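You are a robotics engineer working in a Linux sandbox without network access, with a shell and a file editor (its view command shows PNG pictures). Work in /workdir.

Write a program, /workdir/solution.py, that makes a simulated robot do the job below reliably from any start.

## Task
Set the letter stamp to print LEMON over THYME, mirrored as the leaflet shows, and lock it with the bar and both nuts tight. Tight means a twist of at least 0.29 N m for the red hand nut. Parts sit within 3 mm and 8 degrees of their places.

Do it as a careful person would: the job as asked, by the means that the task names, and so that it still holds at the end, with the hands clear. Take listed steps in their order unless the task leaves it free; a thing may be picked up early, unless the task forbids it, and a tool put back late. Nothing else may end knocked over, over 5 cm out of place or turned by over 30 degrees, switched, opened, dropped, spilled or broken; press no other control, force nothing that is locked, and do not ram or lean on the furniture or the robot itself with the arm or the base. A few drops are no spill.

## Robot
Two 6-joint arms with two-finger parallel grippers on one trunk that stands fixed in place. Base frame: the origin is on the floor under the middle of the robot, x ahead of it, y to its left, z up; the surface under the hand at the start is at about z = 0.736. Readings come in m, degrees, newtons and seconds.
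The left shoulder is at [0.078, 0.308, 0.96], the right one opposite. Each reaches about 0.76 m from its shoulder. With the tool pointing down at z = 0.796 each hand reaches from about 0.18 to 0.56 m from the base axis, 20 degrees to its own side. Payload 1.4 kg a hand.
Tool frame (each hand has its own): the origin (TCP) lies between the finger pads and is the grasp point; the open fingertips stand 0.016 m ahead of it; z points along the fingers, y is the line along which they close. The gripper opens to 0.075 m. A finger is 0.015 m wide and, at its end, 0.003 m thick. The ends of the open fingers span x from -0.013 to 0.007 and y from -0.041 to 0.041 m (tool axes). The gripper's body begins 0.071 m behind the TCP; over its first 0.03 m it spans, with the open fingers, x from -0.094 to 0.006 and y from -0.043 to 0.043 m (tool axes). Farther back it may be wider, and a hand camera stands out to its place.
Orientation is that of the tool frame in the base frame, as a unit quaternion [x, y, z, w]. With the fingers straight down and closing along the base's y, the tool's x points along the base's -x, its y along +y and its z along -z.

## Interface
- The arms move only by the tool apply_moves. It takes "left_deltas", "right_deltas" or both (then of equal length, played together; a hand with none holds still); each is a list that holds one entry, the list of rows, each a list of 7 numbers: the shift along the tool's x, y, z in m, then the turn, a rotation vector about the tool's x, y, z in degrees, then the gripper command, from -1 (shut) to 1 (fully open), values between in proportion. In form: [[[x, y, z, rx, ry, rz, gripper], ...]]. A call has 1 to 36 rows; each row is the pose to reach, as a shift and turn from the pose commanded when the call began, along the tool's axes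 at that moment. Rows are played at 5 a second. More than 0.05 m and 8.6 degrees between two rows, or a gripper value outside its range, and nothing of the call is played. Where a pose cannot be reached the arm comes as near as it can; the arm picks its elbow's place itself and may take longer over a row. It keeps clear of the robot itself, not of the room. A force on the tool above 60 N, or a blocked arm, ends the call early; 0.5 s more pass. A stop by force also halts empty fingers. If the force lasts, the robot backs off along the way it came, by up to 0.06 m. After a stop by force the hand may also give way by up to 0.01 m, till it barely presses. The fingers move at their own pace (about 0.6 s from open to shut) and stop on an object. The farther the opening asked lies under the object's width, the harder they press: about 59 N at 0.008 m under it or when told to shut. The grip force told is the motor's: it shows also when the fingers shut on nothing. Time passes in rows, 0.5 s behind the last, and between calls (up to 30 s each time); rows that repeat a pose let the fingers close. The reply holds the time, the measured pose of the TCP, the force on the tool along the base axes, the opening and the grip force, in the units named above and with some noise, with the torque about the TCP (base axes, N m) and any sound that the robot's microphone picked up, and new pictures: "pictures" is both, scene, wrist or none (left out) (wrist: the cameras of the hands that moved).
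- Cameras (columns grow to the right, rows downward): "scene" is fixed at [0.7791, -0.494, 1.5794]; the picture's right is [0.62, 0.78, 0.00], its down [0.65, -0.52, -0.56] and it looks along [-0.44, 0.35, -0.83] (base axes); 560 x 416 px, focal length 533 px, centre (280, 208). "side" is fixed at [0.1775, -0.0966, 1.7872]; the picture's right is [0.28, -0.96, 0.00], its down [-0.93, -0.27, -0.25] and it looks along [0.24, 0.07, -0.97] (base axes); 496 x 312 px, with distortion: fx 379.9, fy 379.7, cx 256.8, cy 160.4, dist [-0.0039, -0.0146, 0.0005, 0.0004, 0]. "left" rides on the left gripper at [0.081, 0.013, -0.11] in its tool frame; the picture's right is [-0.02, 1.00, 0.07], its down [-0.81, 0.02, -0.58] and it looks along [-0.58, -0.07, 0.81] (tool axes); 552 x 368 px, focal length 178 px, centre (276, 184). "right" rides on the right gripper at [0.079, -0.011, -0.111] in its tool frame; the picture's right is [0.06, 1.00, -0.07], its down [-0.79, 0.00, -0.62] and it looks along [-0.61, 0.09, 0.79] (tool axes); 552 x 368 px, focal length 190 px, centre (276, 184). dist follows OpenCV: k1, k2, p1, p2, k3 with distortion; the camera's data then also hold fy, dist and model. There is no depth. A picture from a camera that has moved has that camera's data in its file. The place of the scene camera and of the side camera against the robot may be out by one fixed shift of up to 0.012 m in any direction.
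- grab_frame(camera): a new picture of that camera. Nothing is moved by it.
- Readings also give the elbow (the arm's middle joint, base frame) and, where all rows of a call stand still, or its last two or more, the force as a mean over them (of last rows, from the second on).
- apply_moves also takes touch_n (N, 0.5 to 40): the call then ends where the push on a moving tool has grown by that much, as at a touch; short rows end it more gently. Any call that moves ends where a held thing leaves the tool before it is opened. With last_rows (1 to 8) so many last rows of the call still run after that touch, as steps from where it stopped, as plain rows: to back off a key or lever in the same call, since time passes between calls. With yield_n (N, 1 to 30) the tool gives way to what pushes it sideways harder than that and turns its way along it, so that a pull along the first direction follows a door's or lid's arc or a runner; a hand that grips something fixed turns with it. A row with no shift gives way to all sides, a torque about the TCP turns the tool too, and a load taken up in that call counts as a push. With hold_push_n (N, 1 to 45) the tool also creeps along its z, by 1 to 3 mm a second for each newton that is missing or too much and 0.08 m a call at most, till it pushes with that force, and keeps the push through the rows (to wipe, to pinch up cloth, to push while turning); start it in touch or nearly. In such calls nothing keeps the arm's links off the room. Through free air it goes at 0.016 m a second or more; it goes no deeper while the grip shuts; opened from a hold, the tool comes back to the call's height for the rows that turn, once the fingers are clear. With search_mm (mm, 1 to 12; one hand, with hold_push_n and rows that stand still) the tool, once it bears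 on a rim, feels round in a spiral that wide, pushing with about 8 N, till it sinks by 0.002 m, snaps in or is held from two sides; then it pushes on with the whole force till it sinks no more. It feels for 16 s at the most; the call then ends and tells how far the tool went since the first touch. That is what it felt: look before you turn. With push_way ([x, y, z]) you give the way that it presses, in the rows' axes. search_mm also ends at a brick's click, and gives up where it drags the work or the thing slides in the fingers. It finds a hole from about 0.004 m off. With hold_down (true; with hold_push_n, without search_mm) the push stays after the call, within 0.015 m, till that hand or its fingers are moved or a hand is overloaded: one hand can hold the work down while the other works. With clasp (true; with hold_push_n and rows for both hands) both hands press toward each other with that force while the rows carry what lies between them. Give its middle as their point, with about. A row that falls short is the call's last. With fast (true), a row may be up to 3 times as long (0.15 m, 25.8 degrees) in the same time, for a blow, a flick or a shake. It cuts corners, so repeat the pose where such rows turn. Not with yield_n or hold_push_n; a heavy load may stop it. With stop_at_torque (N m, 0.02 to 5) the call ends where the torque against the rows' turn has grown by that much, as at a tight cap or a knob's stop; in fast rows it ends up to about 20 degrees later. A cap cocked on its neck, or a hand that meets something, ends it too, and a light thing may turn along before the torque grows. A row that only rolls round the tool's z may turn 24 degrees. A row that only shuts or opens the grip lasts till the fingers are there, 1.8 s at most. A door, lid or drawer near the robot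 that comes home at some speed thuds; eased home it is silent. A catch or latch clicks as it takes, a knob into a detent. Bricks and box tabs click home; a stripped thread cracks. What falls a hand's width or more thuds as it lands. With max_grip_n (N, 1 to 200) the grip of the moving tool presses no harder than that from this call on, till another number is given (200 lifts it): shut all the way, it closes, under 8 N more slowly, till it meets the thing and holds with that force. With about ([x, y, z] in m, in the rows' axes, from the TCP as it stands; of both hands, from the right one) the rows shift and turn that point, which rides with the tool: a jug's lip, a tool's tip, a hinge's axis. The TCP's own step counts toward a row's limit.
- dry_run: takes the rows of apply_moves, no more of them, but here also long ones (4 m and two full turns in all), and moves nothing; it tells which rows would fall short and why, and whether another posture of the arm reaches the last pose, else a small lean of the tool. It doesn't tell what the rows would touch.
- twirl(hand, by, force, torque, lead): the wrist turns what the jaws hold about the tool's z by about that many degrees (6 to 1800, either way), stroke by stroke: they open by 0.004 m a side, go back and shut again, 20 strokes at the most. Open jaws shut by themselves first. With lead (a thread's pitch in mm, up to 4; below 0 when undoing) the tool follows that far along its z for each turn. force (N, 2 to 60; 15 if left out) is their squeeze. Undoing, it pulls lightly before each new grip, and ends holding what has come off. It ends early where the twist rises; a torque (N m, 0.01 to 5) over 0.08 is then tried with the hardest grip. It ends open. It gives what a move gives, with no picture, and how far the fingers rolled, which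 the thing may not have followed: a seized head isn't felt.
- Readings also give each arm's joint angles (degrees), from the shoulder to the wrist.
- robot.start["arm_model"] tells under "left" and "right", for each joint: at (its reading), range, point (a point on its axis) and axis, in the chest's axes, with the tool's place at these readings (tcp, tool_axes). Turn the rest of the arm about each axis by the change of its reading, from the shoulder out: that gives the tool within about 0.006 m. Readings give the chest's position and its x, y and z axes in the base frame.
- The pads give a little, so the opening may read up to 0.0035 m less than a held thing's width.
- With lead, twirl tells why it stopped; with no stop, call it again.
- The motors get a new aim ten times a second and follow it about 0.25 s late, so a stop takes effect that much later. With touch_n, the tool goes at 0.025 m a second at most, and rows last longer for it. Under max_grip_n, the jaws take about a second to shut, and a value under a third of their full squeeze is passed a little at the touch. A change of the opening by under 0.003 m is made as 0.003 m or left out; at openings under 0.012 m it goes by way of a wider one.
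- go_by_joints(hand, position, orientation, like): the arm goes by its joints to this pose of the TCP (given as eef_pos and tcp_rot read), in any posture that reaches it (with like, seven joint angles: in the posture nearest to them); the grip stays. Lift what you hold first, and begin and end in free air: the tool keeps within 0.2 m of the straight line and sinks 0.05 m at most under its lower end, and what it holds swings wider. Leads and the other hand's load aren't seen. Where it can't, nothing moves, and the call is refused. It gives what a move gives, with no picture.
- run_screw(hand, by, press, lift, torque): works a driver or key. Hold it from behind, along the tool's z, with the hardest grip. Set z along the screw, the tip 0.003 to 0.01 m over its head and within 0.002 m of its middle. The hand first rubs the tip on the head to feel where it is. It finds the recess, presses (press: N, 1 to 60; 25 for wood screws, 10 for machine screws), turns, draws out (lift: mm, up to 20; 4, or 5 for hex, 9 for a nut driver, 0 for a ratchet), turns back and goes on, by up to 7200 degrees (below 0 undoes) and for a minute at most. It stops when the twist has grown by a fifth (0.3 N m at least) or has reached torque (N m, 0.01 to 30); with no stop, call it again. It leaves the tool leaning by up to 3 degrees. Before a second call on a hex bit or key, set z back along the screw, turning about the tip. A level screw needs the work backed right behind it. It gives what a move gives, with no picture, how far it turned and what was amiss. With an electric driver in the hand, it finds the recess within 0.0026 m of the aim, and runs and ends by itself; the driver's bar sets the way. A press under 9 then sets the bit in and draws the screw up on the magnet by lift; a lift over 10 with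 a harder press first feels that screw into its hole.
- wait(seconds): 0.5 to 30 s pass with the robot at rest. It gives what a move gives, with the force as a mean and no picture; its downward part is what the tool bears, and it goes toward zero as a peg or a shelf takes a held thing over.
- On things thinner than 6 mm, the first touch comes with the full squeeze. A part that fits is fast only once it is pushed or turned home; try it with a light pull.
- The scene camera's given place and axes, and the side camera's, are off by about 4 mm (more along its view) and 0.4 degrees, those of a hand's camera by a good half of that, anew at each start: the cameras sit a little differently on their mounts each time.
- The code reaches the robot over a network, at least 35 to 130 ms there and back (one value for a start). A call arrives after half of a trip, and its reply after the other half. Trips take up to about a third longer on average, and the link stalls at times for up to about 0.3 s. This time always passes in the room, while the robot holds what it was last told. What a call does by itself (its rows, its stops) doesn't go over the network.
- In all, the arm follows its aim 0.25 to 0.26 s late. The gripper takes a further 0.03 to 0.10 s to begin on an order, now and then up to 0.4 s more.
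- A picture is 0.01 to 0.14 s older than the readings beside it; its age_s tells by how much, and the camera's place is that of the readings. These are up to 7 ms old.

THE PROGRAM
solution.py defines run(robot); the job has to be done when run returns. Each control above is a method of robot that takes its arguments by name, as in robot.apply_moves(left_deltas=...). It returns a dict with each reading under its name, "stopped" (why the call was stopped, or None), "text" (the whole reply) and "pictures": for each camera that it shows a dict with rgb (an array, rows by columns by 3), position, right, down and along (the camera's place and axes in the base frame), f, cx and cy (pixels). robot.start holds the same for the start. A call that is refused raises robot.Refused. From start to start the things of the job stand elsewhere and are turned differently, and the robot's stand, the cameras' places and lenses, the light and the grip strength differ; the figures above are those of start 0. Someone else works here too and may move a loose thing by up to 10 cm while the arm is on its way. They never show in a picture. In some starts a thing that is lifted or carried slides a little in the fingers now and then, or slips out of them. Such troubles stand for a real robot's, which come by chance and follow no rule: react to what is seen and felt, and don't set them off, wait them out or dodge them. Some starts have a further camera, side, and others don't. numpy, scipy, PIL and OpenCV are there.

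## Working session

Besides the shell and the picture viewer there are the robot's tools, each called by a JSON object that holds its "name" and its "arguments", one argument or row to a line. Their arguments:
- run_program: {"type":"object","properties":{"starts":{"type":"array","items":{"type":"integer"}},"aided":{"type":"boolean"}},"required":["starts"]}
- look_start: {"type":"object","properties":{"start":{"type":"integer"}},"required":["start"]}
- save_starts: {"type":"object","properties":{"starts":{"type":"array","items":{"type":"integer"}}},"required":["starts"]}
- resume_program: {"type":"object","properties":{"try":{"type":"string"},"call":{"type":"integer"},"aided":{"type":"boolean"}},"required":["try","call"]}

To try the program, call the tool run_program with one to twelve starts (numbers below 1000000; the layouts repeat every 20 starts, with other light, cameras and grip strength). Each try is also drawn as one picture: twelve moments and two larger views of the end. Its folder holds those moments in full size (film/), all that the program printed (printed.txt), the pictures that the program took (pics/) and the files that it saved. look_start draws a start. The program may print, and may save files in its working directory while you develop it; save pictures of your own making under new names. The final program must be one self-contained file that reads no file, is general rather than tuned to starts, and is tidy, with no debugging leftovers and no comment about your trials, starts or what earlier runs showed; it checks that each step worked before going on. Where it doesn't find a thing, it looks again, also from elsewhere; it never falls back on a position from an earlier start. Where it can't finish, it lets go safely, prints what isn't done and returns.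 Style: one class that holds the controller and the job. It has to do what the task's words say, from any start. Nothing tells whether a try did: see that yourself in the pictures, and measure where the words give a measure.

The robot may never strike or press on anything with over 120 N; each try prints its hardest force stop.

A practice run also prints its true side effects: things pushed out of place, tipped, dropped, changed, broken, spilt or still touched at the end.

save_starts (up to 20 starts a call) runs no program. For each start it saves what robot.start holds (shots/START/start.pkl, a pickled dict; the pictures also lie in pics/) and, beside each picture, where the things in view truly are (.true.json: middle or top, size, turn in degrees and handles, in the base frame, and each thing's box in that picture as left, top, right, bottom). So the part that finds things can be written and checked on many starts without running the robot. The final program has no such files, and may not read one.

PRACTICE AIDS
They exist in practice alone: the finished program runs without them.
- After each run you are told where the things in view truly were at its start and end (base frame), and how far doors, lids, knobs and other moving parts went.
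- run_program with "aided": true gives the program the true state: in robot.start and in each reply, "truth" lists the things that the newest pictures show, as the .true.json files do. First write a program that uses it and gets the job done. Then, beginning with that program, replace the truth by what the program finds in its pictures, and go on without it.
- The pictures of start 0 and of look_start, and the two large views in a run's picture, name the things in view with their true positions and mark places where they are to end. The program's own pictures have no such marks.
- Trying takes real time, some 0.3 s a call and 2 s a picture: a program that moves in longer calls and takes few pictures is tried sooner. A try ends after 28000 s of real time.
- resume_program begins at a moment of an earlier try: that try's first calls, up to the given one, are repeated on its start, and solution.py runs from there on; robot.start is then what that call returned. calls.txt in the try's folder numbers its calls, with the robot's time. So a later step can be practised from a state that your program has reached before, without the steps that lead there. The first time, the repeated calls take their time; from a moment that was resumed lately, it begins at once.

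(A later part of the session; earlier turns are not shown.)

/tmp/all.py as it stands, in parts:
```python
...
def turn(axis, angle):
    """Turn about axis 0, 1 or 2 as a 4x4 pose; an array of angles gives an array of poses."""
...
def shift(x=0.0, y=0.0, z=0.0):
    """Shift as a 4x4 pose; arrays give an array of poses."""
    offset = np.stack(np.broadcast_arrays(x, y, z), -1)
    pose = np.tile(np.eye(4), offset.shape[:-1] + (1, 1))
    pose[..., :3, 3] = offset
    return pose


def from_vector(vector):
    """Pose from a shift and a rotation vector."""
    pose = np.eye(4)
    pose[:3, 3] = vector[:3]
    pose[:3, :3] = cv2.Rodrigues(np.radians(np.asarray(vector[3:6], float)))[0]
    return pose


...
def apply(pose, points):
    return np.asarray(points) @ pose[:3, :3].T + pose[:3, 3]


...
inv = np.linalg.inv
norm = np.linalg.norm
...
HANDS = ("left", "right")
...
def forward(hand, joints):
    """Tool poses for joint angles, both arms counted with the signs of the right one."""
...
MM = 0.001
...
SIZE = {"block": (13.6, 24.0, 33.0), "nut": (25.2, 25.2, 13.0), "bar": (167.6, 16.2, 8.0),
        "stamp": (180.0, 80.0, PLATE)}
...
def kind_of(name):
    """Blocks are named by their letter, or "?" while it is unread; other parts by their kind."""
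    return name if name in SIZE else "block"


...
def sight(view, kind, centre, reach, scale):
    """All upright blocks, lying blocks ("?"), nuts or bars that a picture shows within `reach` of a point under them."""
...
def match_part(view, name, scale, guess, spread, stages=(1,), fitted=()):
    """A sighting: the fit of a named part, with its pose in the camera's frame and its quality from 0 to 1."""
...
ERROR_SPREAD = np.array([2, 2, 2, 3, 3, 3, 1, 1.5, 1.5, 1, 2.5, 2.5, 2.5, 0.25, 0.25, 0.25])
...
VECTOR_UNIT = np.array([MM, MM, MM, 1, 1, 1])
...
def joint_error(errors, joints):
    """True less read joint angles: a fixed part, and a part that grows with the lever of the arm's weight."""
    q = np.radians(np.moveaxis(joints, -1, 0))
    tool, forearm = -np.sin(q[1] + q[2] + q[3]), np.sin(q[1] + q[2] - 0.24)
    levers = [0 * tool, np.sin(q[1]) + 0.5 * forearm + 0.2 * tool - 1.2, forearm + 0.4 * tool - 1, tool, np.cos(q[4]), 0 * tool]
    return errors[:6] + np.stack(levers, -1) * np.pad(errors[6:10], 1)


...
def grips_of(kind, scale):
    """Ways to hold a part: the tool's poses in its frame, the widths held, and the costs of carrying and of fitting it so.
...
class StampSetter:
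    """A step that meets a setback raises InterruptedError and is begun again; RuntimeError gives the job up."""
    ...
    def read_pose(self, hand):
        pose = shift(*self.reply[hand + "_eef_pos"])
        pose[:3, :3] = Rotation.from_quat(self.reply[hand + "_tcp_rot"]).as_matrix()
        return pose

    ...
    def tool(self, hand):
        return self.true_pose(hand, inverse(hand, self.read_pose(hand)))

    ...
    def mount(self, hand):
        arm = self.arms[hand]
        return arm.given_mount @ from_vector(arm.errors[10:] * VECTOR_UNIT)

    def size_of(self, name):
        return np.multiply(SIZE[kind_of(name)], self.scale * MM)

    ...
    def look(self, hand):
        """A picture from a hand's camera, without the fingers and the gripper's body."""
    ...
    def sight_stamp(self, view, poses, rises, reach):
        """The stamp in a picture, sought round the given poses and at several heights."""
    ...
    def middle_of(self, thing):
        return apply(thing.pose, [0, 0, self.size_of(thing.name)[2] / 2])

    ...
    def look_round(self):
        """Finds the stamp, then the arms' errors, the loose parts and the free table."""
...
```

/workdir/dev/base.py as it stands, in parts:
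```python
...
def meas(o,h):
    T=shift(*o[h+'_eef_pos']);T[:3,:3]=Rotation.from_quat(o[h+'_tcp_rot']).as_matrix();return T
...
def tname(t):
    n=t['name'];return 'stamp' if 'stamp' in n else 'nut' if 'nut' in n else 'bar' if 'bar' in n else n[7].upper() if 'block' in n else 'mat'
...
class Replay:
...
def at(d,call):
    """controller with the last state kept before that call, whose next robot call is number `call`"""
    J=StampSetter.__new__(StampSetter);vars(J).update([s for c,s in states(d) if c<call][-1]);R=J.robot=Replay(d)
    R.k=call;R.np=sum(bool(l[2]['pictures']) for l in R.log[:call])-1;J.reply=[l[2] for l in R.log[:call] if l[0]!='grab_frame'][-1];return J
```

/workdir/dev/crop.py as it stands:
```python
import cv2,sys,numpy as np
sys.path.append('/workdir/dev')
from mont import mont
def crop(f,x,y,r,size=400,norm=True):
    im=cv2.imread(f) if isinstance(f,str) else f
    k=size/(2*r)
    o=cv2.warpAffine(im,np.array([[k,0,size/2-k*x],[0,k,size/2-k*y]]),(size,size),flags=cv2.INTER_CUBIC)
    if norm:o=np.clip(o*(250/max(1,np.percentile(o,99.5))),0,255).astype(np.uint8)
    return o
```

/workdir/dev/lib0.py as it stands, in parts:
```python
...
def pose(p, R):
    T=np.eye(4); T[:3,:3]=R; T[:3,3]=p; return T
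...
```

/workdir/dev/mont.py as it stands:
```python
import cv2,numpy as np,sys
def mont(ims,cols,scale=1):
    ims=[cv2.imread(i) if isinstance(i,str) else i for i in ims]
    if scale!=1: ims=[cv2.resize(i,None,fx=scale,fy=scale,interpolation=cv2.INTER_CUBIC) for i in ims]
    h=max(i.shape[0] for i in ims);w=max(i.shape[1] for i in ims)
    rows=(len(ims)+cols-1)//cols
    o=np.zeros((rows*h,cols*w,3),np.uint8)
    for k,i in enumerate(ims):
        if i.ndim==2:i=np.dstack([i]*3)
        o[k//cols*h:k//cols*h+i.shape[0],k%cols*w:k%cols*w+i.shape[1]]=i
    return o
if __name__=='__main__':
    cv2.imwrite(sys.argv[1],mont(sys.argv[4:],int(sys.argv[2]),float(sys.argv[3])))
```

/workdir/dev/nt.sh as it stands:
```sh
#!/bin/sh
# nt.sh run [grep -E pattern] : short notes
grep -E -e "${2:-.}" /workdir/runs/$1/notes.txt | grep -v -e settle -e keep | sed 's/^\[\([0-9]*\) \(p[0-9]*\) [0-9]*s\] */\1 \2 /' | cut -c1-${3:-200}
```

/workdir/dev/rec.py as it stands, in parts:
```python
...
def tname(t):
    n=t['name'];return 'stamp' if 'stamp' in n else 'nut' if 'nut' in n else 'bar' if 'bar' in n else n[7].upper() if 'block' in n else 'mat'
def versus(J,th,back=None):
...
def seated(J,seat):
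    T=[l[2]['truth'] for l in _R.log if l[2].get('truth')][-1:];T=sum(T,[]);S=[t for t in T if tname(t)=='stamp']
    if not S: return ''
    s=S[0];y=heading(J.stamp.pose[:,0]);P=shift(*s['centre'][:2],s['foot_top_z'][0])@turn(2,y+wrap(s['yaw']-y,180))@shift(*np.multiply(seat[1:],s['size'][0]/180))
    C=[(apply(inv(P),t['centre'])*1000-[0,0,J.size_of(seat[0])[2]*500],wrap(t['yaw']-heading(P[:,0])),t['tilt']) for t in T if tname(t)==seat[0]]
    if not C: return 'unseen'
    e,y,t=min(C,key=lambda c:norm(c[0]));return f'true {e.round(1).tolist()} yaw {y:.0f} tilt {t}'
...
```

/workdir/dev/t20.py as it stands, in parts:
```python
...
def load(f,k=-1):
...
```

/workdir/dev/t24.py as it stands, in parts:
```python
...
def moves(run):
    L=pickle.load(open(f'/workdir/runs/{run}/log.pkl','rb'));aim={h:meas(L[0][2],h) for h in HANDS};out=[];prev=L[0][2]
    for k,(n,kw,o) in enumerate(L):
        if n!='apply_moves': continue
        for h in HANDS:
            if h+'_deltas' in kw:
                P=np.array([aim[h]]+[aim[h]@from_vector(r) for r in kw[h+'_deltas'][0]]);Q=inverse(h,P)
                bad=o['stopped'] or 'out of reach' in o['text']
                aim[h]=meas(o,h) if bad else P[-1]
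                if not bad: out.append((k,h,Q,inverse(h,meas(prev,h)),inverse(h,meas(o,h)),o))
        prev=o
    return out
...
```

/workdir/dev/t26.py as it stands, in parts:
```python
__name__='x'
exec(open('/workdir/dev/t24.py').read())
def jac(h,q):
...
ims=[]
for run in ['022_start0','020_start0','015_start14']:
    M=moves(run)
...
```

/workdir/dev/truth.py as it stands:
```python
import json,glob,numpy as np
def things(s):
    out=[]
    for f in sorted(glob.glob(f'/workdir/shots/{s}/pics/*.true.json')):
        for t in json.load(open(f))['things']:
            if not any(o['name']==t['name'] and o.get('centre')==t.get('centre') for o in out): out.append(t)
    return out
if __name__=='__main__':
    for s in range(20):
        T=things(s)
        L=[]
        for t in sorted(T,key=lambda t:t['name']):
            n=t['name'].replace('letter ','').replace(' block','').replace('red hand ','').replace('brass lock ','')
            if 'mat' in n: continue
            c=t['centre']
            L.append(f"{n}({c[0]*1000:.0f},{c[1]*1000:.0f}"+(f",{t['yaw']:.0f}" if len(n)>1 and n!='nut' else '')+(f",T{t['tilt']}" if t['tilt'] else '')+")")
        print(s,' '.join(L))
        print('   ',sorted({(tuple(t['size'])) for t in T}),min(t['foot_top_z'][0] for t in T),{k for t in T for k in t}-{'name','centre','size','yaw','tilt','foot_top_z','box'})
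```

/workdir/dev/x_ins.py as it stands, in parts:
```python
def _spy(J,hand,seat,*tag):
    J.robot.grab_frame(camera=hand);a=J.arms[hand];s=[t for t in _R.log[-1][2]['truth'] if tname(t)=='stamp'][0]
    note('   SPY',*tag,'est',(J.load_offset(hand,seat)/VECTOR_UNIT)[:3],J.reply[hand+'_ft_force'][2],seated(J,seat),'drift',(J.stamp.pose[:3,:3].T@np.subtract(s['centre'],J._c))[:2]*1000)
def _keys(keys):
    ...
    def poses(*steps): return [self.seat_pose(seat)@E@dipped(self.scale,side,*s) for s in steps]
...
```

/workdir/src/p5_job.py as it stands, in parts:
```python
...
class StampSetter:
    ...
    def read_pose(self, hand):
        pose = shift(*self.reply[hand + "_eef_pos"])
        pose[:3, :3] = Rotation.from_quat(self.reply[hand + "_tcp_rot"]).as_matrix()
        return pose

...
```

```bash
cd /workdir && sh dev/nt.sh 023_start0 "SPY|TAIL" 230
```

```text
17 p6 TAIL 0 40 [0.03 0.19 0.19]
20 p6 TAIL 0 40 [0.21 0.02 0.02]
23 p6 TAIL 1 25 [-0.39 -0.15 -0.15]
26 p6 TAIL 1 25 [-0.19 -0.17 -0.17]
29 p6 TAIL 2 25 [0.79 0.87 0.87]
32 p6 TAIL 2 25 [0.19 0.05 0.05]
35 p6 TAIL 3 40 [-2.4 -1.4 -1.4]
38 p6 TAIL 3 40 [1.7 0.31 0.31]
41 p6 TAIL 4 40 [-2.1 -0.75 -0.75]
44 p6 TAIL 4 40 [1.8 0.64 0.64]
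47 p6 TAIL 5 80 [-1.2 -0.21 -0.21]
50 p6 TAIL 5 80 [3.4 0.65 0.65]
61 p9 SPY above est [3.2 3.9 15.4] -3.7 true [-3.3, -0.1, 14.5] yaw 1 tilt 21 drift [0 0]
63 p10 SPY [4 4.5 -4.5 1 0] est [2 1.9 7] 2.6 true [-5.1, -0.9, 7.5] yaw 1 tilt 21 drift [0 0]
65 p11 SPY [1 -7 -4.5 1 0] est [1.1 -4.1 9.6] -2.2 true [-6.3, -3.5, 9.5] yaw 1 tilt 22 drift [0.11 -3.2]
67 p12 SPY [-7 -5 -5.5 1 0] est [-3.8 -4.3 8.9] -2.2 true [-5.3, -3.1, 8.5] yaw 0 tilt 22 drift [-4.6 -4.9]
69 p13 SPY [-6 -4.5 -6.8 0.5 0] est [-4.2 -4.2 2.7] 1.7 true [-2.9, -1.1, 3.5] yaw 1 tilt 11 drift [-6.8 -4.7]
71 p14 SPY [-5 -4 -8 0 0] est [-3.6 -2.8 2.5] 9.3 true [0.1, -0.2, 4.5] yaw 0 tilt 1 drift [-6.2 -3.4]
73 p15 SPY RESULT V 3 side -1 err [0 0] z -0.77 est [0.76 1.4 2.5] 13.5 true [-0.1, 0.1, 4.5] yaw 1 tilt 0 drift [-2.2 0.24]
83 p18 SPY above est [3 3.5 14.9] -3.6 true [-4.2, -0.5, 13.5] yaw 1 tilt 21 drift [0.93 0.36]
85 p19 SPY [4 4.5 -4.5 1 0] est [2.4 3.2 7] 3.5 true [-4.2, -0.5, 6.5] yaw 1 tilt 21 drift [0.93 0.36]
87 p20 SPY [1 -7 -5.5 1 0] est [0.54 -4.4 7.4] -3.2 true [-4.4, -2.7, 6.5] yaw 1 tilt 21 drift [-1.4 -4.8]
89 p21 SPY [-7 -5 -6.5 1 0] est [-3.5 -4.5 6.9] 3.5 true [-5.3, -3.1, 6.5] yaw 0 tilt 22 drift [-3.3 -5.5]
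91 p22 SPY [-6 -4.5 -5.8 0.5 0] est [-4.2 -3.9 3.6] 1.3 true [-2.0, -0.7, 3.5] yaw 1 tilt 11 drift [-6.4 -5.6]
93 p23 SPY [-5 -4 -9 0 0] est [-2.2 -1.4 2.9] 16.6 true [-1.2, 0.4, 4.5] yaw 0 tilt 1 drift [-3 -3.3]
95 p24 SPY RESULT V 4 side -1 err [0 0] z 0.47 est [-1.3 1.2 3.4] 16.5 true [-1.1, -0.3, 4.5] yaw 0 tilt 0 drift [-1.9 -0.71]
108 p27 SPY RESULT V 5 side -1 err [0 0] z -0.03 est [0.05 0.46 3] 15.9 true [-0.4, 0.3, 4.5] yaw 1 tilt 0 drift [-2.8 -1.1]
121 p30 SPY RESULT V 4 side 1 err [0 0] z -6.56 est [-0.21 0.61 -1.4] 12.5 true [0.2, -0.9, 0.5] yaw 0 tilt 1 drift [0.57 1.3]
133 p33 SPY RESULT V 3 side -1 err [2 2] z 1.44 est [1.9 2.4 4] 16.8 true [-0.1, 0.1, 4.5] yaw 1 tilt 0 drift [0.93 0.36]
146 p36 SPY RESULT V 4 side -1 err [2 2] z 4.14 est [0.56 4.5 5.8] 20.7 true [0.1, 1.6, 7.5] yaw 1 tilt 1 drift [-0.37 0.93]
157 p39 SPY RESULT V 5 side -1 err [2 2] z 0.01 est [0.7 1.4 3] 16.6 true [0.5, 0.7, 4.5] yaw 0 tilt 0 drift [0 0]
168 p42 SPY RESULT V 4 side 1 err [2 2] z -4.22 est [3 5.5 0.26] 15.1 true [-1.2, -0.7, 2.5] yaw 1 tilt 1 drift [4.9 6.4]
180 p45 SPY RESULT V 3 side -1 err [-2 2] z 1.34 est [-3.6 1.8 3.9] 16.9 true [0.6, 0.1, 4.5] yaw 1 tilt 0 drift [-5.4 -0.11]
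193 p48 SPY RESULT V 4 side -1 err [-2 2] z 3.29 est [-3.2 3.6 5.2] 19.5 true [-0.2, 1.9, 7.5] yaw 0 tilt 1 drift [-4.5 0.25]
205 p51 SPY RESULT V 5 side -1 err [-2 2] z -0.44 est [-0.42 3.8 2.8] 13.5 true [-0.6, -0.1, 4.5] yaw 2 tilt 1 drift [-0.66 4.1]
216 p54 SPY RESULT V 4 side 1 err [-2 2] z -3.17 est [-1.3 5.1 0.93] 17.9 true [-0.1, -1.0, 3.5] yaw 1 tilt 1 drift [-0.56 6.3]
227 p57 SPY RESULT V 3 side -1 err [2 -2] z 0.29 est [0.48 -1.9 3.2] 15.3 true [0.1, 0.6, 4.5] yaw 2 tilt 0 drift [-0.21 -4.5]
238 p60 SPY RESULT V 4 side -1 err [2 -2] z 2.9 est [0.31 -0.78 4.9] 19 true [-0.7, 1.8, 7.5] yaw 2 tilt 1 drift [-0.98 -2.7]
249 p63 SPY RESULT V 5 side -1 err [2 -2] z -1.36 est [2.9 -0.42 2.1] 15.2 true [-0.1, 0.3, 5.5] yaw 1 tilt 1 drift [1.3 -0.46]
260 p66 SPY RESULT V 4 side 1 err [2 -2] z -5.92 est [1.6 -0.22 -0.94] 14.3 true [-0.3, 0.5, 1.5] yaw 1 tilt 1 drift [1.8 0.92]
273 p69 SPY RESULT V 3 side -1 err [-2 -2] z 3.4 est [-4.3 0.48 5.3] 18.6 true [-1.3, 2.3, 7.5] yaw 1 tilt 1 drift [-4.9 -3.7]
284 p72 SPY RESULT V 4 side -1 err [-2 -2] z -0.59 est [-3.3 -3.6 2.6] 16.4 true [-0.9, -0.2, 4.5] yaw 0 tilt 0 drift [-5.7 -4.2]
298 p75 SPY RESULT V 5 side -1 err [-2 -2] z 2.21 est [-0.83 0.39 4.5] 20.1 true [-0.5, -1.1, 4.5] yaw 0 tilt 2 drift [2.2 2.3]
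310 p78 SPY RESULT V 4 side 1 err [-2 -2] z 1.11 est [-3.6 2.1 3.8] 24.7 true [-0.9, -0.2, 4.5] yaw 0 tilt 1 drift [0.42 3.6]
```

```bash
cd /workdir && sh dev/nt.sh 023_start0 "load|confirm|grip" 230 | head -12; grep settle runs/023_start0/notes.txt | head -3; cat dev/pv.py; python - <<'E'
exec(open('/workdir/dev/base.py').read())
L=pickle.load(open('runs/023_start0/log.pkl','rb'));last=None
for k,(n,kw,o) in enumerate(L):
    if o['pictures'] and o.get('truth'):
        T={tname(t):t for t in o['truth']}
        if 'L' in T and 'stamp' in T:
            v=(T['L']['centre'][2],T['L']['tilt'])
            if v!=last: print(k,v,T['L']['yaw']-T['stamp']['yaw'],end=' | ')
            last=v
E
python dev/pv.py 023_start0 c 5 7 14 15 30
```

```text
4 p3 plan E right cost 0.54 take 0.03 grip 10 slack 0 tilt 10.25 direct
6 p4 confirm E [0.22 0.77] 0.83 0.93 1 [5.3 -1.3 -0.2 -0.09 0.02 0.41]
8 p5 confirm E [0.75 0.77] 0.81 0.95 1 [0.11 -0.88 0.7 0.09 0.37 -0.42]
10 p5 grip 14 14.59 58.9
13 p6 load 0.93 [-0.8 0.24 -0.12 0.01 0.02 0]
52 p7 load 0.94 [0.01 0.22 -0.03 0 -0 -0.01]
76 p16 load 0.89 [0.27 0.2 0.18 -0 -0.03 0]
98 p25 load 0.89 [0.1 -0.16 0.17 -0 -0.03 -0]
111 p28 load 0.89 [-0.18 -0 0.23 0 -0.03 0]
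124 p31 load 0.88 [-0.1 0.36 0.21 -0 -0.03 0]
136 p34 load 0.86 [-0.09 -0.15 0.22 -0 -0.03 0]
149 p37 load 0.89 [-0.21 0.01 0.25 -0 -0.04 0]
[7 p4 234s]   settle [-0.33 1.9 0.01] dq [-0.59 2.1 4 -6.1 0.35 -0.35] res [0.27 0.28 -0.55 0.37 0.25 0.53]
[9 p5 235s]   settle [0.38 -0.3 -0.82] dq [0.08 2.1 1.7 -3.7 -0.12 0.77] res [-0.04 0.01 0.18 -0.26 0.04 0.01]
[58 p8 297s]   settle [1.1 1.2 -0.26] dq [0.08 0.85 0.23 -1.8 0.55 -0.13] res [0.12 0.1 0.14 -0.67 0.19 0.38]
# pv.py run mode n...   pictures by their number p..; mode f=full, c=crop round the fingers
import sys,glob,os;sys.path.append('/workdir/dev')
from crop import *
d='/workdir/runs/'+sys.argv[1];F=sorted(glob.glob(d+'/pics/*.png'),key=lambda f:int(os.path.basename(f).split('_')[0]));N=sorted({int(os.path.basename(f).split('_')[0]) for f in F});ims=[]
for n in sys.argv[3:]:
    f=[f for f in F if int(os.path.basename(f).split('_')[0])==N[int(n)]][0]
    im=cv2.imread(f) if sys.argv[2]=='f' else crop(f,276,165,{'c':55,'m':100}[sys.argv[2]],330)
    cv2.putText(im,n,(2,14),0,.5,(255,0,0),1);ims.append(im)
cv2.imwrite('/workdir/dev/a.png',mont(ims,min(len(ims),2 if sys.argv[2]=='f' else 4)))
0 (0.774, 0) 1.0 | 71 (0.775, 5) -1.0 | 73 (0.775, 6) 0.0 | 76 (0.774, 0) 0.0 | 93 (0.775, 5) 0.0 | 95 (0.775, 6) 0.0 | 98 (0.774, 0) 1.0 | 108 (0.775, 7) 0.0 | 111 (0.774, 0) 1.0 | 121 (0.774, 8) 0.0 | 124 (0.774, 0) 0.0 | 133 (0.775, 7) -1.0 | 136 (0.774, 0) 0.0 | 157 (0.775, 7) -1.0 | 160 (0.774, 0) 0.0 | 168 (0.776, 13) 0.0 | 171 (0.774, 0) 0.0 | 180 (0.775, 8) -1.0 | 183 (0.774, 0) -1.0 | 205 (0.775, 7) 0.0 | 208 (0.774, 0) 1.0 | 216 (0.777, 17) 0.0 | 219 (0.774, 0) 1.0 | 227 (0.775, 7) 0.0 | 230 (0.774, 0) 0.0 | 249 (0.774, 5) -1.0 | 252 (0.774, 0) 0.0 | 260 (0.774, 6) 0.0 | 263 (0.822, 6) 0.0 | 267 (0.796, 16) 0.0 | 273 (0.781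, 5) -2.0 | 276 (0.826, 4) -2.0 | 280 (0.795, 18) -2.0 | 284 (0.779, 7) -3.0 | 287 (0.827, 7) -3.0 | 292 (0.793, 16) -3.0 | 298 (0.78, 9) -4.0 | 301 (0.823, 9) -4.0 | 305 (0.793, 14) -5.0 | 310 (0.78, 10) -4.0 | 
```

View /workdir/dev/a.png

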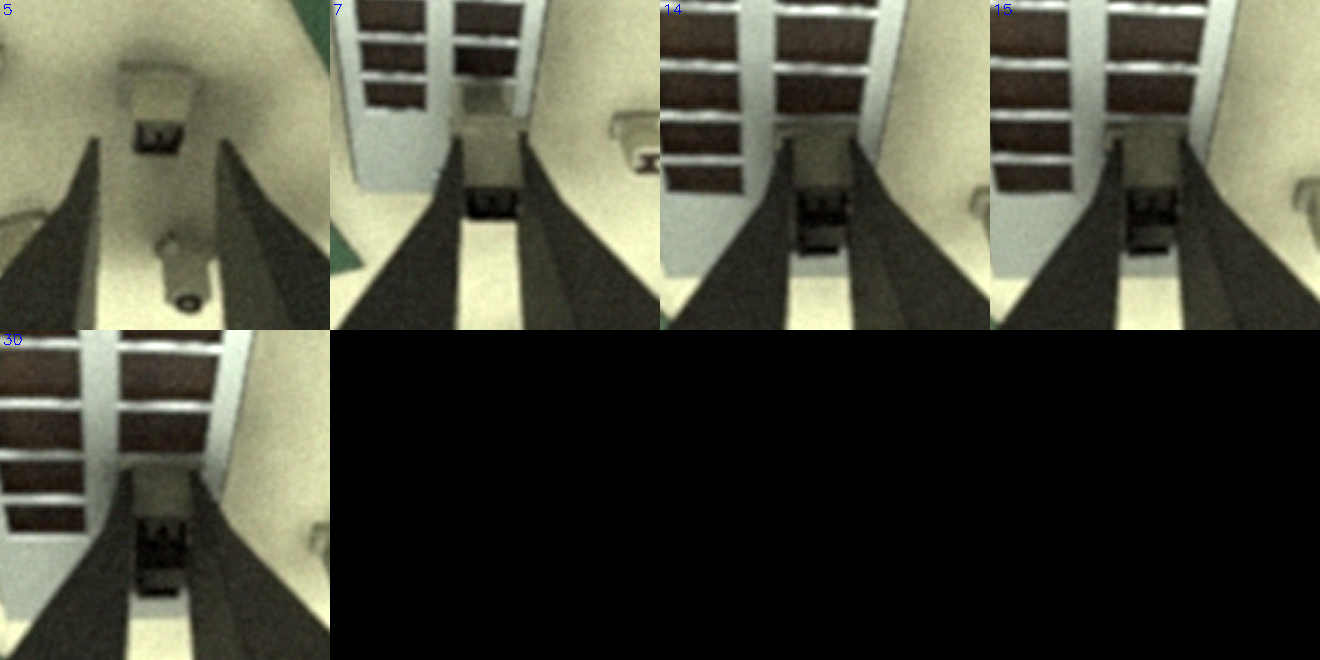

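```bash
cd /workdir && cat > dev/t27.py <<'E'
exec(open('/workdir/dev/base.py').read())
J=at('023_start0',5);L=J.robot.log;h='right'
def tp(k,n):
    t=[t for t in L[k][2]['truth'] if tname(t)==n];return min(t,key=lambda t:norm(np.subtract(t['centre'],J.tool(h)[:3,3])))
print('plan',apply(inv(grips_of('block',J.scale).poses[10]),[0,0,J.size_of('E')[2]/2])*1000,J.scale)
for k in (13,52,61,71,73,121,168):
    J=at('023_start0',k);v=J.look(h);T=J.tool(h);R=J.read_pose(h)
    e=tp(k,'E');print(k,'E in tool',apply(inv(T),e['centre'])*1000,'read',apply(inv(R),e['centre'])*1000,e['size'])
    if k>13:
        s=tp(k,'stamp');m=J.sight_stamp(v,shift(*s['centre'][:2],J.table)@turn(2,[s['yaw']]),[0],0.03)
        if m:
            d=J.middle_of(m[0])-[*s['centre'][:2],s['foot_top_z'][0]+0.016*J.scale];print('   stamp err',d*1000,m[0].quality,s['size'],'E via stamp',apply(inv(T),e['centre']+d)*1000)
    it=SimpleNamespace(**{**vars(v),'pose':J.mount(h)});m=match_part(it,'E',J.scale,inv(grips_of('block',J.scale).poses[10]),[8,3,8,.1,.1,.1],(2,1));print('   seen',apply(m.pose,[0,0,J.size_of('E')[2]/2])*1000,m.score)
print(J.mount(h)[:3,3],J.arms[h].given_mount[:3,3],J.arms[h].errors)
E
python dev/t27.py
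```

```text
plan [-4.63  0.   18.32] 0.9233889254164377
13 E in tool [-10.65  -0.5   17.75] read [-2.14 -2.87 13.22] [0.013, 0.022, 0.031]
   seen [-5.02  0.15 17.79] 0.9336993045582076
52 E in tool [-11.24  -0.32  17.14] read [-2.63 -2.51 12.63] [0.013, 0.022, 0.031]
   stamp err [-8.11  4.01  2.9 ] 0.8223983659915524 [0.167, 0.074, 0.045] E via stamp [-2.8   0.65 12.88]
   seen [-5.3   0.43 18.19] 0.9411428448016569
61 E in tool [-10.78  -0.98  20.54] read [-1.33 -4.7  16.23] [0.013, 0.022, 0.031]
   stamp err [-9.62  3.15  2.48] 0.7441060729130939 [0.167, 0.074, 0.045] E via stamp [-2.98 -0.36 13.64]
   seen [-5.72  0.43 18.8 ] 0.9581961435422487
71 E in tool [-11.88   0.63  16.05] read [-3.15 -1.76 12.05] [0.013, 0.022, 0.031]
   stamp err [-9.5   2.06  1.82] 0.7484136498719429 [0.167, 0.074, 0.045] E via stamp [-2.73 -0.75 12.56]
   seen [-3.67 -0.13 15.49] 0.8000407985547926
73 E in tool [-11.4    0.01  15.91] read [-2.63 -2.3  11.89] [0.013, 0.022, 0.031]
   stamp err [-8.99  2.68  1.66] 0.7533211848972767 [0.167, 0.074, 0.045] E via stamp [-2.46 -0.63 12.68]
   seen [-2.98 -0.29 14.5 ] 0.7855411945869792
121 E in tool [-12.18  -0.19  16.27] read [-3.43 -2.66 12.36] [0.013, 0.022, 0.031]
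   stamp err [-9.46  3.27  1.69] 0.7493574013729919 [0.167, 0.074, 0.045] E via stamp [-2.57 -0.6  13.04]
   seen [-10.12   0.16  22.61] 0.5621882141519825
168 E in tool [-12.55  -0.09  15.94] read [-3.84 -2.69 11.98] [0.013, 0.022, 0.031]
   stamp err [-10.91   3.75   1.07] 0.7593851052355 [0.167, 0.074, 0.045] E via stamp [-1.37 -0.76 12.98]
   seen [-2.74 -0.35 12.71] 0.691640102757654
[ 0.08 -0.01 -0.11] [ 0.08 -0.01 -0.11] [ 0.64 -0.14 -0.43  2.13 -0.4  -0.3   0.54 -0.82 -1.1  -0.01 -2.29  0.98 -0.98 -0.16 -0.01  0.04]
```

```bash
cd /workdir && cat > dev/t28.py <<'E'
exec(open('/workdir/dev/base.py').read())
QUIET=True
def truepose(t):
    return shift(*t['centre'][:2],t['foot_top_z'][0])@turn(2,t['yaw'])
out=[]
for run in sys.argv[2:]:
    R=Replay(run);L=R.log;J=StampSetter(R);n=2
    sc=np.mean([t['size'][0]/.18 for l in L for t in l[2].get('truth') or [] if tname(t)=='stamp']);J.scale=sc
    for k in range(3,len(L)):
        if L[k][0]!='grab_frame' or L[k][1]['camera'] not in HANDS: continue
        if len(out) and out[-1][0]==run and run[:3]=='020' and k-out[-1][1]<6: continue
        h=L[k][1]['camera'];R.k=k;R.np=sum(bool(l[2]['pictures']) for l in L[:k])-1;J.reply=[l[2] for l in L[:k] if l[0]!='grab_frame'][-1]
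        v=J.look(h);T=[t for t in L[k][2]['truth'] if tname(t)!='mat' and not t['tilt'] and t['foot_top_z'][0]<.752]
        M=[]
        for t in T:
            P=truepose(t);nm=tname(t);d=norm(P[:3,3]-v.pose[:3,3])
            if d>.3 or nm in('stamp','bar'): continue
            f=[s for s in sight(v,kind_of(nm),P[:3,3],0.03,sc) if s.name==nm and s.quality>.6]
            if f: m=match_part(v,nm,sc,f[0].pose,(30,30,30,2,2,5));M.append((nm,P,m))
        if len(M)<4: continue
        c=[np.array([0,0,J.size_of(nm)[2]*.8]) for nm,P,m in M];X=np.array([apply(P,a) for a,(nm,P,m) in zip(c,M)]);Y=np.array([apply(m.local,a) for a,(nm,P,m) in zip(c,M)])
        def res(p):
            Z=apply(inv(v.pose@from_vector(p*VECTOR_UNIT)),X);return np.r_[((Y/norm(Y,axis=1,keepdims=True)*norm(Z,axis=1,keepdims=True)-Z)*1000/.5).ravel(),p/[15,15,15,4,4,4]]
        s=least_squares(res,np.zeros(6));C=v.pose@from_vector(s.x*VECTOR_UNIT);cov=inv(s.jac.T@s.jac)
        if abs(s.fun).max()>4: continue
        Z=apply(inv(C),X)
        for (nm,P,m),y,z in zip(M,Y,Z):
            u=z/norm(z);out.append((run,k,nm,norm(z),norm(y)-norm(z),(u@cov[:3,:3]@u)**.5,-(C[:3,:3]@u)[2],inv(C)@P,sc,h))
pickle.dump(out,open(sys.argv[1],'wb'))
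E
(python dev/t28.py /tmp/a.pkl 016_start0 015_start14 014_start1 &  python dev/t28.py /tmp/b.pkl 020_start0 015_start17 014_start6; wait); python - <<'E'
import pickle,numpy as np
O=pickle.load(open('/tmp/a.pkl','rb'))+pickle.load(open('/tmp/b.pkl','rb'))
for run in sorted({o[0] for o in O}):
    for nut in (0,1):
        s=''
        for a,b in ((0,.15),(.15,.18),(.18,.21),(.21,.25),(.25,.3)):
            A=np.array([o[3:7] for o in O if o[0]==run and (o[2]=='nut')==nut and a<o[3]<b and o[5]<2])
            s+=f'{len(A):4d} {np.median(A[:,1])*1000:5.1f} {np.std(A[:,1])*1000:4.1f} |' if len(A) else ' '*16+'|'
        print(run,nut,s,[o[8] for o in O if o[0]==run][0].round(3))
E
```

```text
(no output)
```

```bash
cd /workdir && python - <<'E'
import pickle
L=pickle.load(open('runs/016_start0/log.pkl','rb'))
for k,l in enumerate(L[:22]):
    if l[0]=='grab_frame': print(k,l[1],len(l[2].get('truth') or []))
print(L[20][2].get('truth',L[21][2].get('truth'))[:3])
E
sed -n 1,12p dev/t21.py
```

```text
1 {'camera': 'left'} 16
2 {'camera': 'right'} 16
5 {'camera': 'scene'} 16
6 {'camera': 'right'} 16
7 {'camera': 'left'} 16
8 {'camera': 'side'} 16
10 {'camera': 'left'} 16
12 {'camera': 'left'} 16
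14 {'camera': 'left'} 16
16 {'camera': 'left'} 16
18 {'camera': 'left'} 16
20 {'camera': 'left'} 16
[{'name': 'letter stamp block', 'centre': [0.448, -0.168, 0.759], 'size': [0.167, 0.074, 0.045], 'yaw': 13.0, 'tilt': 0, 'foot_top_z': [0.736, 0.782]}, {'name': 'letter l block', 'centre': [0.328, -0.05, 0.752], 'size': [0.013, 0.022, 0.031], 'yaw': 63.0, 'tilt': 0, 'foot_top_z': [0.736, 0.767]}, {'name': 'letter e block', 'centre': [0.446, 0.005, 0.752], 'size': [0.013, 0.022, 0.031], 'yaw': -38.0, 'tilt': 0, 'foot_top_z': [0.736, 0.767]}]
__name__='x';exec(open('/workdir/dev/t20.py').read())
from truth import things
QUIET=True
for s in range(20):
    J=load('dev/st_14.pkl');T=[t for t in things(s) if tname(t)!='mat'];st=T[0] if tname(T[0])=='stamp' else [t for t in T if tname(t)=='stamp'][0]
    for a in J.arms.values():a.errors*=0
    J.scale=st['size'][0]/.18;J.table=st['foot_top_z'][0]
    J.things=[SimpleNamespace(name=tname(t),pose=shift(*t['centre'][:2],t['foot_top_z'][0])@turn(2,t['yaw']),trust=1) for t in T]
    J.limits=[max(st['centre'][0]+.09,max(t['centre'][0] for t in T))+.025,st['centre'][1]-.48,st['centre'][1]+.48];o=[]
    for t in J.things:
        if t.name in'AR':continue
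        g=grips_of(kind_of(t.name),J.scale);tu=turn(2,np.arange(0,360,SYMMETRY.get(t.name,360)));sl=np.array([0,-10,10,-20,20] if t.name not in('bar','stamp') else[0]);P=(t.pose@tu[:,None]@turn(2,sl))[:,:,None]@g.poses
```

```bash
cd /workdir && sed -e 's/        if len(M)<4: continue/        print(k,[(m[0],round(m[2].quality,2)) for m in M])\n        if k>45: break\n&/' -e 's/        if abs(s.fun).max()>4: continue/        print(s.fun)\n&/' dev/t28.py > /tmp/t.py; python /tmp/t.py /tmp/a.pkl 016_start0 | cut -c1-220
```

```text
6 []
7 []
10 []
12 []
14 []
16 []
18 [('E', np.float64(0.83)), ('M', np.float64(0.73))]
20 [('M', np.float64(0.71))]
22 [('M', np.float64(0.67))]
24 [('M', np.float64(0.69)), ('O', np.float64(0.87))]
26 []
28 [('Y', np.float64(0.87))]
30 []
32 []
34 []
36 []
39 []
41 []
43 []
45 []
47 []
```

```bash
cd /workdir && cat > dev/t28.py <<'E'
exec(open('/workdir/dev/base.py').read())
QUIET=True
def truepose(t): return shift(*t['centre'][:2],t['foot_top_z'][0])@turn(2,t['yaw'])
out=[]
for run in sys.argv[2:]:
    R=Replay(run);L=R.log
    if run[:3]>'015': J=at(run,len(L)-1);R=J.robot
    else:
        J=StampSetter(R)
        try: J.look_round()
        except End as e: print(run,e)
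    sc=np.mean([t['size'][0]/.18 for l in L for t in l[2].get('truth') or [] if tname(t)=='stamp']);print(run,J.scale,sc,J.table);J.scale=sc
    for k in range(3,len(L)):
        if L[k][0]!='grab_frame' or L[k][1]['camera'] not in HANDS: continue
        h=L[k][1]['camera'];R.k=k;R.np=sum(bool(l[2]['pictures']) for l in L[:k])-1;J.reply=[l[2] for l in L[:k] if l[0]!='grab_frame'][-1]
        v=J.look(h);T=[t for t in L[k][2]['truth'] if tname(t)!='mat' and not t['tilt'] and t['foot_top_z'][0]<.752]
        for t in T:
            P=truepose(t);nm=tname(t);d=norm(P[:3,3]-v.pose[:3,3])
            if d>.33 or nm=='bar' or nm=='stamp' and run[:3]=='020': continue
            f=J.sight_stamp(v,P[None],[0],.03) if nm=='stamp' else [s for s in sight(v,kind_of(nm),P[:3,3],0.025,sc) if s.name==nm and s.quality>.6]
            if f: m=match_part(v,nm,sc,f[0].pose,(30,30,30,2,2,5));out.append((run,k,h,nm,P,m.local,v.joints,sc,J.arms[h].given_mount,J.arms[h].errors.copy(),J.table))
pickle.dump(out,open(sys.argv[1],'wb'))
E
cat > dev/t29.py <<'E'
exec(open('/workdir/dev/base.py').read())
O=pickle.load(open('/tmp/a.pkl','rb'))+pickle.load(open('/tmp/b.pkl','rb'))
for st,h in sorted({(o[0][4:],o[2]) for o in O}):
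    A=[o for o in O if (o[0][4:],o[2])==(st,h)];c=[[0,0,SIZE[kind_of(o[3])][2]*.8*o[7]*MM] for o in A]
    X=np.array([apply(o[4],a) for o,a in zip(A,c)]);Y=np.array([apply(o[5],a) for o,a in zip(A,c)]);Q=np.array([o[6] for o in A])
    def cam(e): return forward(h,Q+joint_error(e,Q))@A[0][8]@from_vector(e[10:]*VECTOR_UNIT)
    def loc(p): return np.einsum('nij,nj->ni',inv(cam(p*ERROR_SPREAD)),np.c_[X,np.ones(len(X))])[:,:3]
    def res(p): Z=loc(p);return np.r_[((Y/norm(Y,axis=1,keepdims=True)*norm(Z,axis=1,keepdims=True)-Z)*1000).ravel(),p]
    s=least_squares(res,np.zeros(16),loss='soft_l1');Z=norm(loc(s.x),axis=1);E=(norm(Y,axis=1)-Z)*1000;K=np.array([kind_of(o[3]) for o in A])
    print(st,h,len(A),'rms',np.median(abs(s.fun))*1.5,s.x*ERROR_SPREAD)
    for kind in('block','nut','stamp'):
        t=''
        for a,b in ((0,.16),(.16,.19),(.19,.22),(.22,.26),(.26,.33)):
            e=E[(K==kind)&(Z>a)&(Z<b)];t+=f'{len(e):4d} {np.median(e):5.1f} {np.median(abs(e-np.median(e)))*1.5:4.1f} |' if len(e) else ' '*16+'|'
        print('  ',kind[:3],t)
E
(python dev/t28.py /tmp/a.pkl 016_start0 015_start14 &  python dev/t28.py /tmp/b.pkl 020_start0 015_start17; wait); python dev/t29.py
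```

```text
016_start0 0.9233889254164377 1.0782632146709816 0.7388361705183824
015_start14 0.9334928098228664 1.2063492063492065 0.7457269908047777
020_start0 0.9233889254164377 1.1642184557438793 0.7388361705183824
015_start17 1.0390797258967281 1.2928571428571427 0.7420315745259218
start0 left 6 rms 0.4399304413961265 [ 0.18  0.   -1.6   2.86 -0.9   2.11  0.32  0.2  -0.99  0.03 -3.29 -2.69 -1.37  0.12 -0.09  0.  ]
   blo                 |                |                |   5  27.7  2.0 |                |
   nut                 |                |                |                |   1  32.5  0.0 |
   sta                 |                |                |                |                |
start0 right 26 rms 1.018504928036665 [-0.35  1.91 -2.9   2.55 -0.62 -0.5  -1.79 -0.12 -1.13  1.27 -2.6   4.05 -5.75  0.04 -0.03  0.03]
   blo    1  18.6  0.0 |   5  19.0  6.9 |   3  24.9 11.3 |   5  26.0  9.5 |   1  30.3  0.0 |
   nut                 |                |                |   7  22.0  6.2 |   4  18.8  4.2 |
   sta                 |                |                |                |                |
```

```bash
cd /workdir && python - <<'E'
import pickle
L=pickle.load(open('runs/016_start0/log.pkl','rb'))
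print({(t['name'],tuple(t['size'])) for l in L for t in l[2].get('truth') or []})
E
sed -i "s/return 'stamp' if 'stamp' in n else/return 'stamp' if 'stamp block' in n else/" dev/base.py dev/rec.py
(python dev/t28.py /tmp/a.pkl 016_start0 015_start14 &  python dev/t28.py /tmp/b.pkl 020_start0 015_start17; wait); python dev/t29.py
```

```text
{('letter stamp leaflet', (0.446, 0.205, 0.282)), ('letter l block', (0.013, 0.022, 0.031)), ('brass lock bar', (0.156, 0.015, 0.007)), ('letter stamp block', (0.167, 0.074, 0.045)), ('short type mat', (0.17, 0.15, 0.004)), ('letter r block', (0.013, 0.022, 0.031)), ('letter t block', (0.013, 0.022, 0.031)), ('letter e block', (0.013, 0.022, 0.031)), ('long type mat', (0.22, 0.15, 0.004)), ('letter m block', (0.013, 0.022, 0.031)), ('letter o block', (0.013, 0.022, 0.031)), ('letter n block', (0.013, 0.022, 0.031)), ('letter y block', (0.013, 0.022, 0.031)), ('letter a block', (0.013, 0.022, 0.031)), ('letter h block', (0.013, 0.022, 0.031)), ('red hand nut', (0.023, 0.023, 0.012))}
020_start0 0.9233889254164377 0.9277777777777777 0.7388361705183824
015_start17 1.0390797258967281 1.0333333333333334 0.7420315745259218
016_start0 0.9233889254164377 0.9277777777777778 0.7388361705183824
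015_start14 0.9334928098228664 0.9444444444444445 0.7457269908047777
start0 left 97 rms 1.239334143620638 [ 0.39  1.86 -4.44  4.34 -0.95  1.13 -1.26 -1.55 -1.71  2.09 -0.73  2.43  5.48  1.96 -0.11 -0.07]
   blo    2   8.7  0.1 |  11   3.1  1.7 |  22  -0.5  3.7 |  32   0.4  6.9 |  15   2.3  5.8 |
   nut                 |                |   2  -0.3  1.6 |   4   0.4  0.5 |   5  -3.5  1.9 |
   sta                 |                |   2  -4.1  0.0 |   1  -3.9  0.0 |                |
start0 right 318 rms 0.8918880004516717 [-0.54  2.28 -2.37  1.88 -0.69 -0.37 -0.88 -0.03  0.21 -2.4  -1.63  4.34 -7.07 -0.15 -0.15 -0.07]
   blo    6   4.1  2.6 |  38   2.4  3.8 |  76   3.0  3.1 |  60   1.7  4.2 |  60  -0.1  3.6 |
   nut                 |                |                |  21  -5.1  4.8 |  19  -5.9  3.4 |
   sta    1   1.6  0.0 |  10   0.7  0.8 |  16   0.5  0.8 |   7   0.3  0.6 |   4   0.5  1.0 |
start14 left 37 rms 0.44519872930203624 [ 0.79  1.14 -1.93  1.4   1.72  2.13 -0.53 -1.11 -0.89  0.18  0.39  0.3   0.38 -0.12 -0.05 -0.03]
   blo                 |                |   7  -1.4  9.7 |  14   2.2  3.4 |   6   1.8  2.7 |
   nut                 |                |                |   5  -1.6  1.7 |   2 -11.2  2.6 |
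   sta                 |                |   1   3.4  0.0 |   2   0.9  0.1 |                |
start14 right 32 rms 0.8196837191495748 [-0.18  0.84 -0.79  0.56  0.41  0.8  -4.09 -1.85 -0.19 -0.13 -3.31  0.22 -2.79  0.24 -0.07  0.02]
   blo                 |                |                |  13   2.3  7.9 |   7   2.8  2.8 |
   nut                 |                |                |   2  -0.0  1.0 |   4  -2.4  3.7 |
   sta                 |                |   3   0.9  0.5 |   1   2.4  0.0 |   2   1.0  4.3 |
start17 left 19 rms 0.6872516568813756 [ 1.14  3.28 -5.49  4.92  1.7  -0.28  0.52 -3.06 -2.22 -2.24 -0.22 -2.58 -2.97  0.36  0.03 -0.  ]
   blo                 |   5   3.1  7.0 |   3   3.2  2.2 |   4   0.5  2.9 |   2   2.6  4.3 |
   nut                 |                |                |                |   2  -5.6  2.8 |
   sta                 |                |                |   3   1.6  0.1 |                |
start17 right 45 rms 0.5855268584404605 [-0.17 -1.96  3.97 -3.48 -0.3   1.96  0.77  0.68 -0.31 -0.28 -2.11  1.46 -4.38  0.13 -0.15 -0.04]
   blo                 |   1  -4.5  0.0 |   6  -3.7  0.8 |  11  -0.1  3.2 |   6   1.0  1.4 |
   nut                 |                |   3  -1.3  0.8 |   3  -1.3  1.6 |   6  -2.9  3.2 |
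   sta                 |                |   4   0.4  0.5 |   1   0.6  0.0 |   4   3.7  0.9 |
```

```bash
cd /workdir && cat > dev/t30.py <<'E'
__name__='x'
exec(open('/workdir/dev/t24.py').read())
for run in ['022_start0','023_start0']:
    L=pickle.load(open(f'/workdir/runs/{run}/log.pkl','rb'));A=[]
    for k,h,Q,q0,q,o in moves(run):
        if k>20 and k+1<len(L) and L[k+1][0]=='grab_frame':
            e=min([t for t in L[k+1][2]['truth'] if tname(t)=='E'],key=lambda t:norm(np.subtract(t['centre'],o[h+'_eef_pos'])))
            if e['tilt']<3 and e['centre'][2]<.84: A.append(((forward(h,q)-forward(h,Q[-1]))[2,3]*1000,(o[h+'_eef_pos'][2]-(e['centre'][2]+np.mean(e['foot_top_z'])*2)/3)*1000,o[h+'_ft_force'][2],e['centre'][2]))
    A=np.array(sorted(A));print(run);print([tuple(a.mean(0).round(1)[:3].tolist()) for a in np.array_split(A,12)])
E
python dev/t30.py; grep -h touch runs/02[23]*/notes.txt | awk '{printf "%s/%s ", $5, $7}'
```

```text
022_start0
[(-0.6, 16.4, -1.0), (-0.4, 15.9, -1.3), (-0.0, 15.9, -1.6), (0.8, 16.1, -1.3), (2.1, 15.2, 0.9), (3.0, 15.4, -0.3), (4.3, 15.1, 3.3), (6.6, 14.3, 9.4), (6.9, 14.1, 11.2), (7.4, 13.9, 11.0), (8.8, 14.0, 13.2), (9.4, 13.7, 14.6)]
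023_start0
[(-0.5, 13.0, -1.1), (0.2, 13.0, -1.0), (0.7, 12.7, -1.0), (1.2, 12.6, -0.3), (2.0, 12.3, 1.0), (6.1, 11.5, 12.6), (6.7, 11.3, 15.5), (7.0, 11.1, 15.6), (7.5, 11.2, 16.2), (8.2, 10.9, 17.3), (9.0, 10.7, 18.8), (10.2, 10.5, 21.3)]
-3.57/1.43 -3.06/5.94 0.78/5.78 -0.45/4.55 -0.14/4.86 -1.01/3.99 0.29/5.29 -1.09/3.91 0.15/5.15 0.75/5.75 -0.64/4.36 0.31/5.31 -0.37/4.63 -0.3/4.7 0.43/5.43 0.17/5.17 -1.21/3.79 1.31/6.31 0.13/5.13 -0.18/4.82 -0.02/4.98 -4.27/0.73 -3.33/5.67 -1/4 -0.19/4.81 -0.21/4.79 -0.98/4.02 0.35/5.35 -0.43/4.57 0.37/5.37 -0.58/4.42 0.55/5.55 -0.6/4.4 -0.24/4.76 0.2/5.2 0.45/5.45 0.18/5.18 -0.47/4.53 -0.12/4.88 0.33/5.33 -4.16/0.84 -3.53/5.47 0.72/5.72 
```

```bash
cd /workdir && cat > dev/t30.py <<'E'
__name__='x'
exec(open('/workdir/dev/t24.py').read())
for run in ['022_start0','023_start0']:
    L=pickle.load(open(f'/workdir/runs/{run}/log.pkl','rb'));A=[]
    for k,h,Q,q0,q,o in moves(run):
        if k>9 and k+1<len(L) and L[k+1][0]=='grab_frame':
            e=min([t for t in L[k+1][2]['truth'] if tname(t)=='E'],key=lambda t:norm(np.subtract(t['centre'],o[h+'_eef_pos'])))
            if e['tilt']<3 and e['centre'][2]>.81: A.append((k,*apply(inv(meas(o,h)),e['centre']).round(4)*1000))
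    print(run);print(np.array(A).T[:,::2])
E
python dev/t30.py; head -22 runs/022_start0/notes.txt | cut -c1-170;  grep -v TAIL runs/023_start0/notes.txt | head -18| cut -c1-170
```

```text
022_start0
[[ 12.   35.   65.   87.  109.  130.  150.  170.  190.  211.  233. ]
 [ -1.7  -3.3  -2.1  -2.9  -2.4  -1.4  -1.4  -3.6  -3.2  -1.7  -2.3]
 [ -2.4  -4.2  -2.7  -3.3  -3.8  -2.   -2.3  -4.5  -4.6  -3.1  -2.9]
 [ 15.8  15.7  15.8  16.9  17.2  16.4  16.2  17.   17.   15.4  16. ]]
023_start0
[[ 12.   75.  110.  135.  159.  182.  207.  229.  251.  275.  300. ]
 [ -2.1  -3.2  -1.4  -2.6  -2.2  -1.6  -1.7  -3.3  -3.3  -2.4  -2.2]
 [ -2.9  -3.6  -3.   -3.   -2.9  -2.1  -1.9  -4.   -3.4  -2.8  -2.1]
 [ 13.2  13.4  13.7  14.2  13.3  13.1  13.8  13.3  13.7  13.   13.3]]
[2 p2 227s] keep
[4 p3 230s]   near E 0.02 [[E 0.82]]
[4 p3 230s]   at (-11,7,-1;1)
[4 p3 230s] plan E right cost 0.55 take 0.03 grip 10 slack 0 tilt 10.38 direct
[6 p4 232s]   confirm E [0.14 0.63] 0.73 0.86 1 [6.2 0.39 -0.74 0.22 0.09 0.36]
[7 p4 234s]   settle [-0.31 1 -0.99] dq [-0.61 2.2 3.6 -6.4 0.5 -0.37] res [0.13 0.04 0.15 -0.26 0.07 0.28]
[8 p5 234s]   confirm E [0.71 0.74] 0.8 0.92 1 [-0.94 -2.1 2.1 -0.15 0.34 0.33]
[9 p5 235s]   settle [0.17 0.31 -0.55] dq [0.06 1.6 2.6 -4.1 -0.24 -0.11] res [0.04 0.01 0.11 -0.23 0.06 -0.02]
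[10 p5 236s]   grip 13.6 14.59 59
[13 p6 240s]   load 0.91 [-0.99 0.16 -0.01 -0 0 0]
[13 p6 240s]   stamp [0.83 0.83] 0.92 [1.3 -0.55 0.41 0.2 0.01 -0.33]
[15 p7 242s]   load 0.88 [-0.09 0.03 0.08 -0 -0.02 0]
[15 p7 242s]   stamp [0.83 0.83] 0.92 [0.32 0.12 0.06 -0.03 -0 0.08]
[17 p7 246s]   touch -3.57 pressed 1.43 [-0.8 -0.8 4.8]
[18 p7 247s]   touch -3.06 pressed 5.94 [-6.1 -2.4 13.1]
[20 p8 250s]   stamp [0.72 0.78] 0.94 [-3.9 -2.7 -1.4 -0.61 0.2 0.2]
[21 p8 252s]   settle [-0.08 0.8 -0.84] dq [0 0.68 0.5 -1.8 0.33 -0.25] res [0.13 0.01 0.42 -0.81 0.09 0.32]
[22 p8 253s]   settle [0.22 0.33 -0] dq [0.13 0.01 0.42 -0.81 0.09 0.32] res [-0.03 -0.09 0.26 -0.53 -0.14 -0.15]
[23 p9 253s]    SPY above est [2.4 3.2 14.3] 3.2 true [-3.3, -0.1, 13.5] yaw 1 tilt 21 stamp [12.1 1.9]
[25 p10 255s]    SPY [3.5 4 -3] est [3.7 2 7.8] 3.5 true [-3.3, -0.1, 7.5] yaw 0 tilt 21 stamp [12.1 1.9]
[27 p11 256s]    SPY [1 -7 -3.5] est [0.87 -4.7 8.8] -2.4 true [-4.4, -2.7, 7.5] yaw 1 tilt 21 stamp [10.4 -2]
[29 p12 258s]    SPY [-7 -4 -5.5] est [-3.7 -3.5 7.9] -2.1 true [-5.3, -3.1, 6.5] yaw 0 tilt 22 stamp [7.5 -3]
[2 p2 227s] keep
[4 p3 230s]   near E 0.02 [[E 0.75]]
[4 p3 230s]   at (-10,7,-2;1)
[4 p3 230s] plan E right cost 0.54 take 0.03 grip 10 slack 0 tilt 10.25 direct
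[6 p4 232s]   confirm E [0.22 0.77] 0.83 0.93 1 [5.3 -1.3 -0.2 -0.09 0.02 0.41]
[7 p4 234s]   settle [-0.33 1.9 0.01] dq [-0.59 2.1 4 -6.1 0.35 -0.35] res [0.27 0.28 -0.55 0.37 0.25 0.53]
[8 p5 234s]   confirm E [0.75 0.77] 0.81 0.95 1 [0.11 -0.88 0.7 0.09 0.37 -0.42]
[9 p5 235s]   settle [0.38 -0.3 -0.82] dq [0.08 2.1 1.7 -3.7 -0.12 0.77] res [-0.04 0.01 0.18 -0.26 0.04 0.01]
[10 p5 236s]   grip 14 14.59 58.9
[13 p6 240s]   load 0.93 [-0.8 0.24 -0.12 0.01 0.02 0]
[13 p6 240s]   stamp [0.83 0.83] 0.91 [1.1 -0.48 0.49 0.12 0.06 -0.41]
[52 p7 287s]   load 0.94 [0.01 0.22 -0.03 0 -0 -0.01]
[52 p7 287s]   stamp [0.83 0.82] 0.92 [-0.2 0.42 -0.76 0.09 0.03 0.32]
[54 p7 291s]   touch -4.27 pressed 0.73 [0.1 0.4 3.8]
[55 p7 292s]   touch -3.33 pressed 5.67 [-3.2 -2.3 11.6]
[57 p8 294s]   stamp [0.79 0.79] 0.94 [-2.1 -2.4 -0.71 -0.4 -0.18 0.12]
[58 p8 297s]   settle [1.1 1.2 -0.26] dq [0.08 0.85 0.23 -1.8 0.55 -0.13] res [0.12 0.1 0.14 -0.67 0.19 0.38]
[59 p8 298s]   settle [1 1.3 1.5] dq [0.12 0.1 0.14 -0.67 0.19 0.38] res [0.05 -0.19 0.01 -0.27 -0.1 -0]
```

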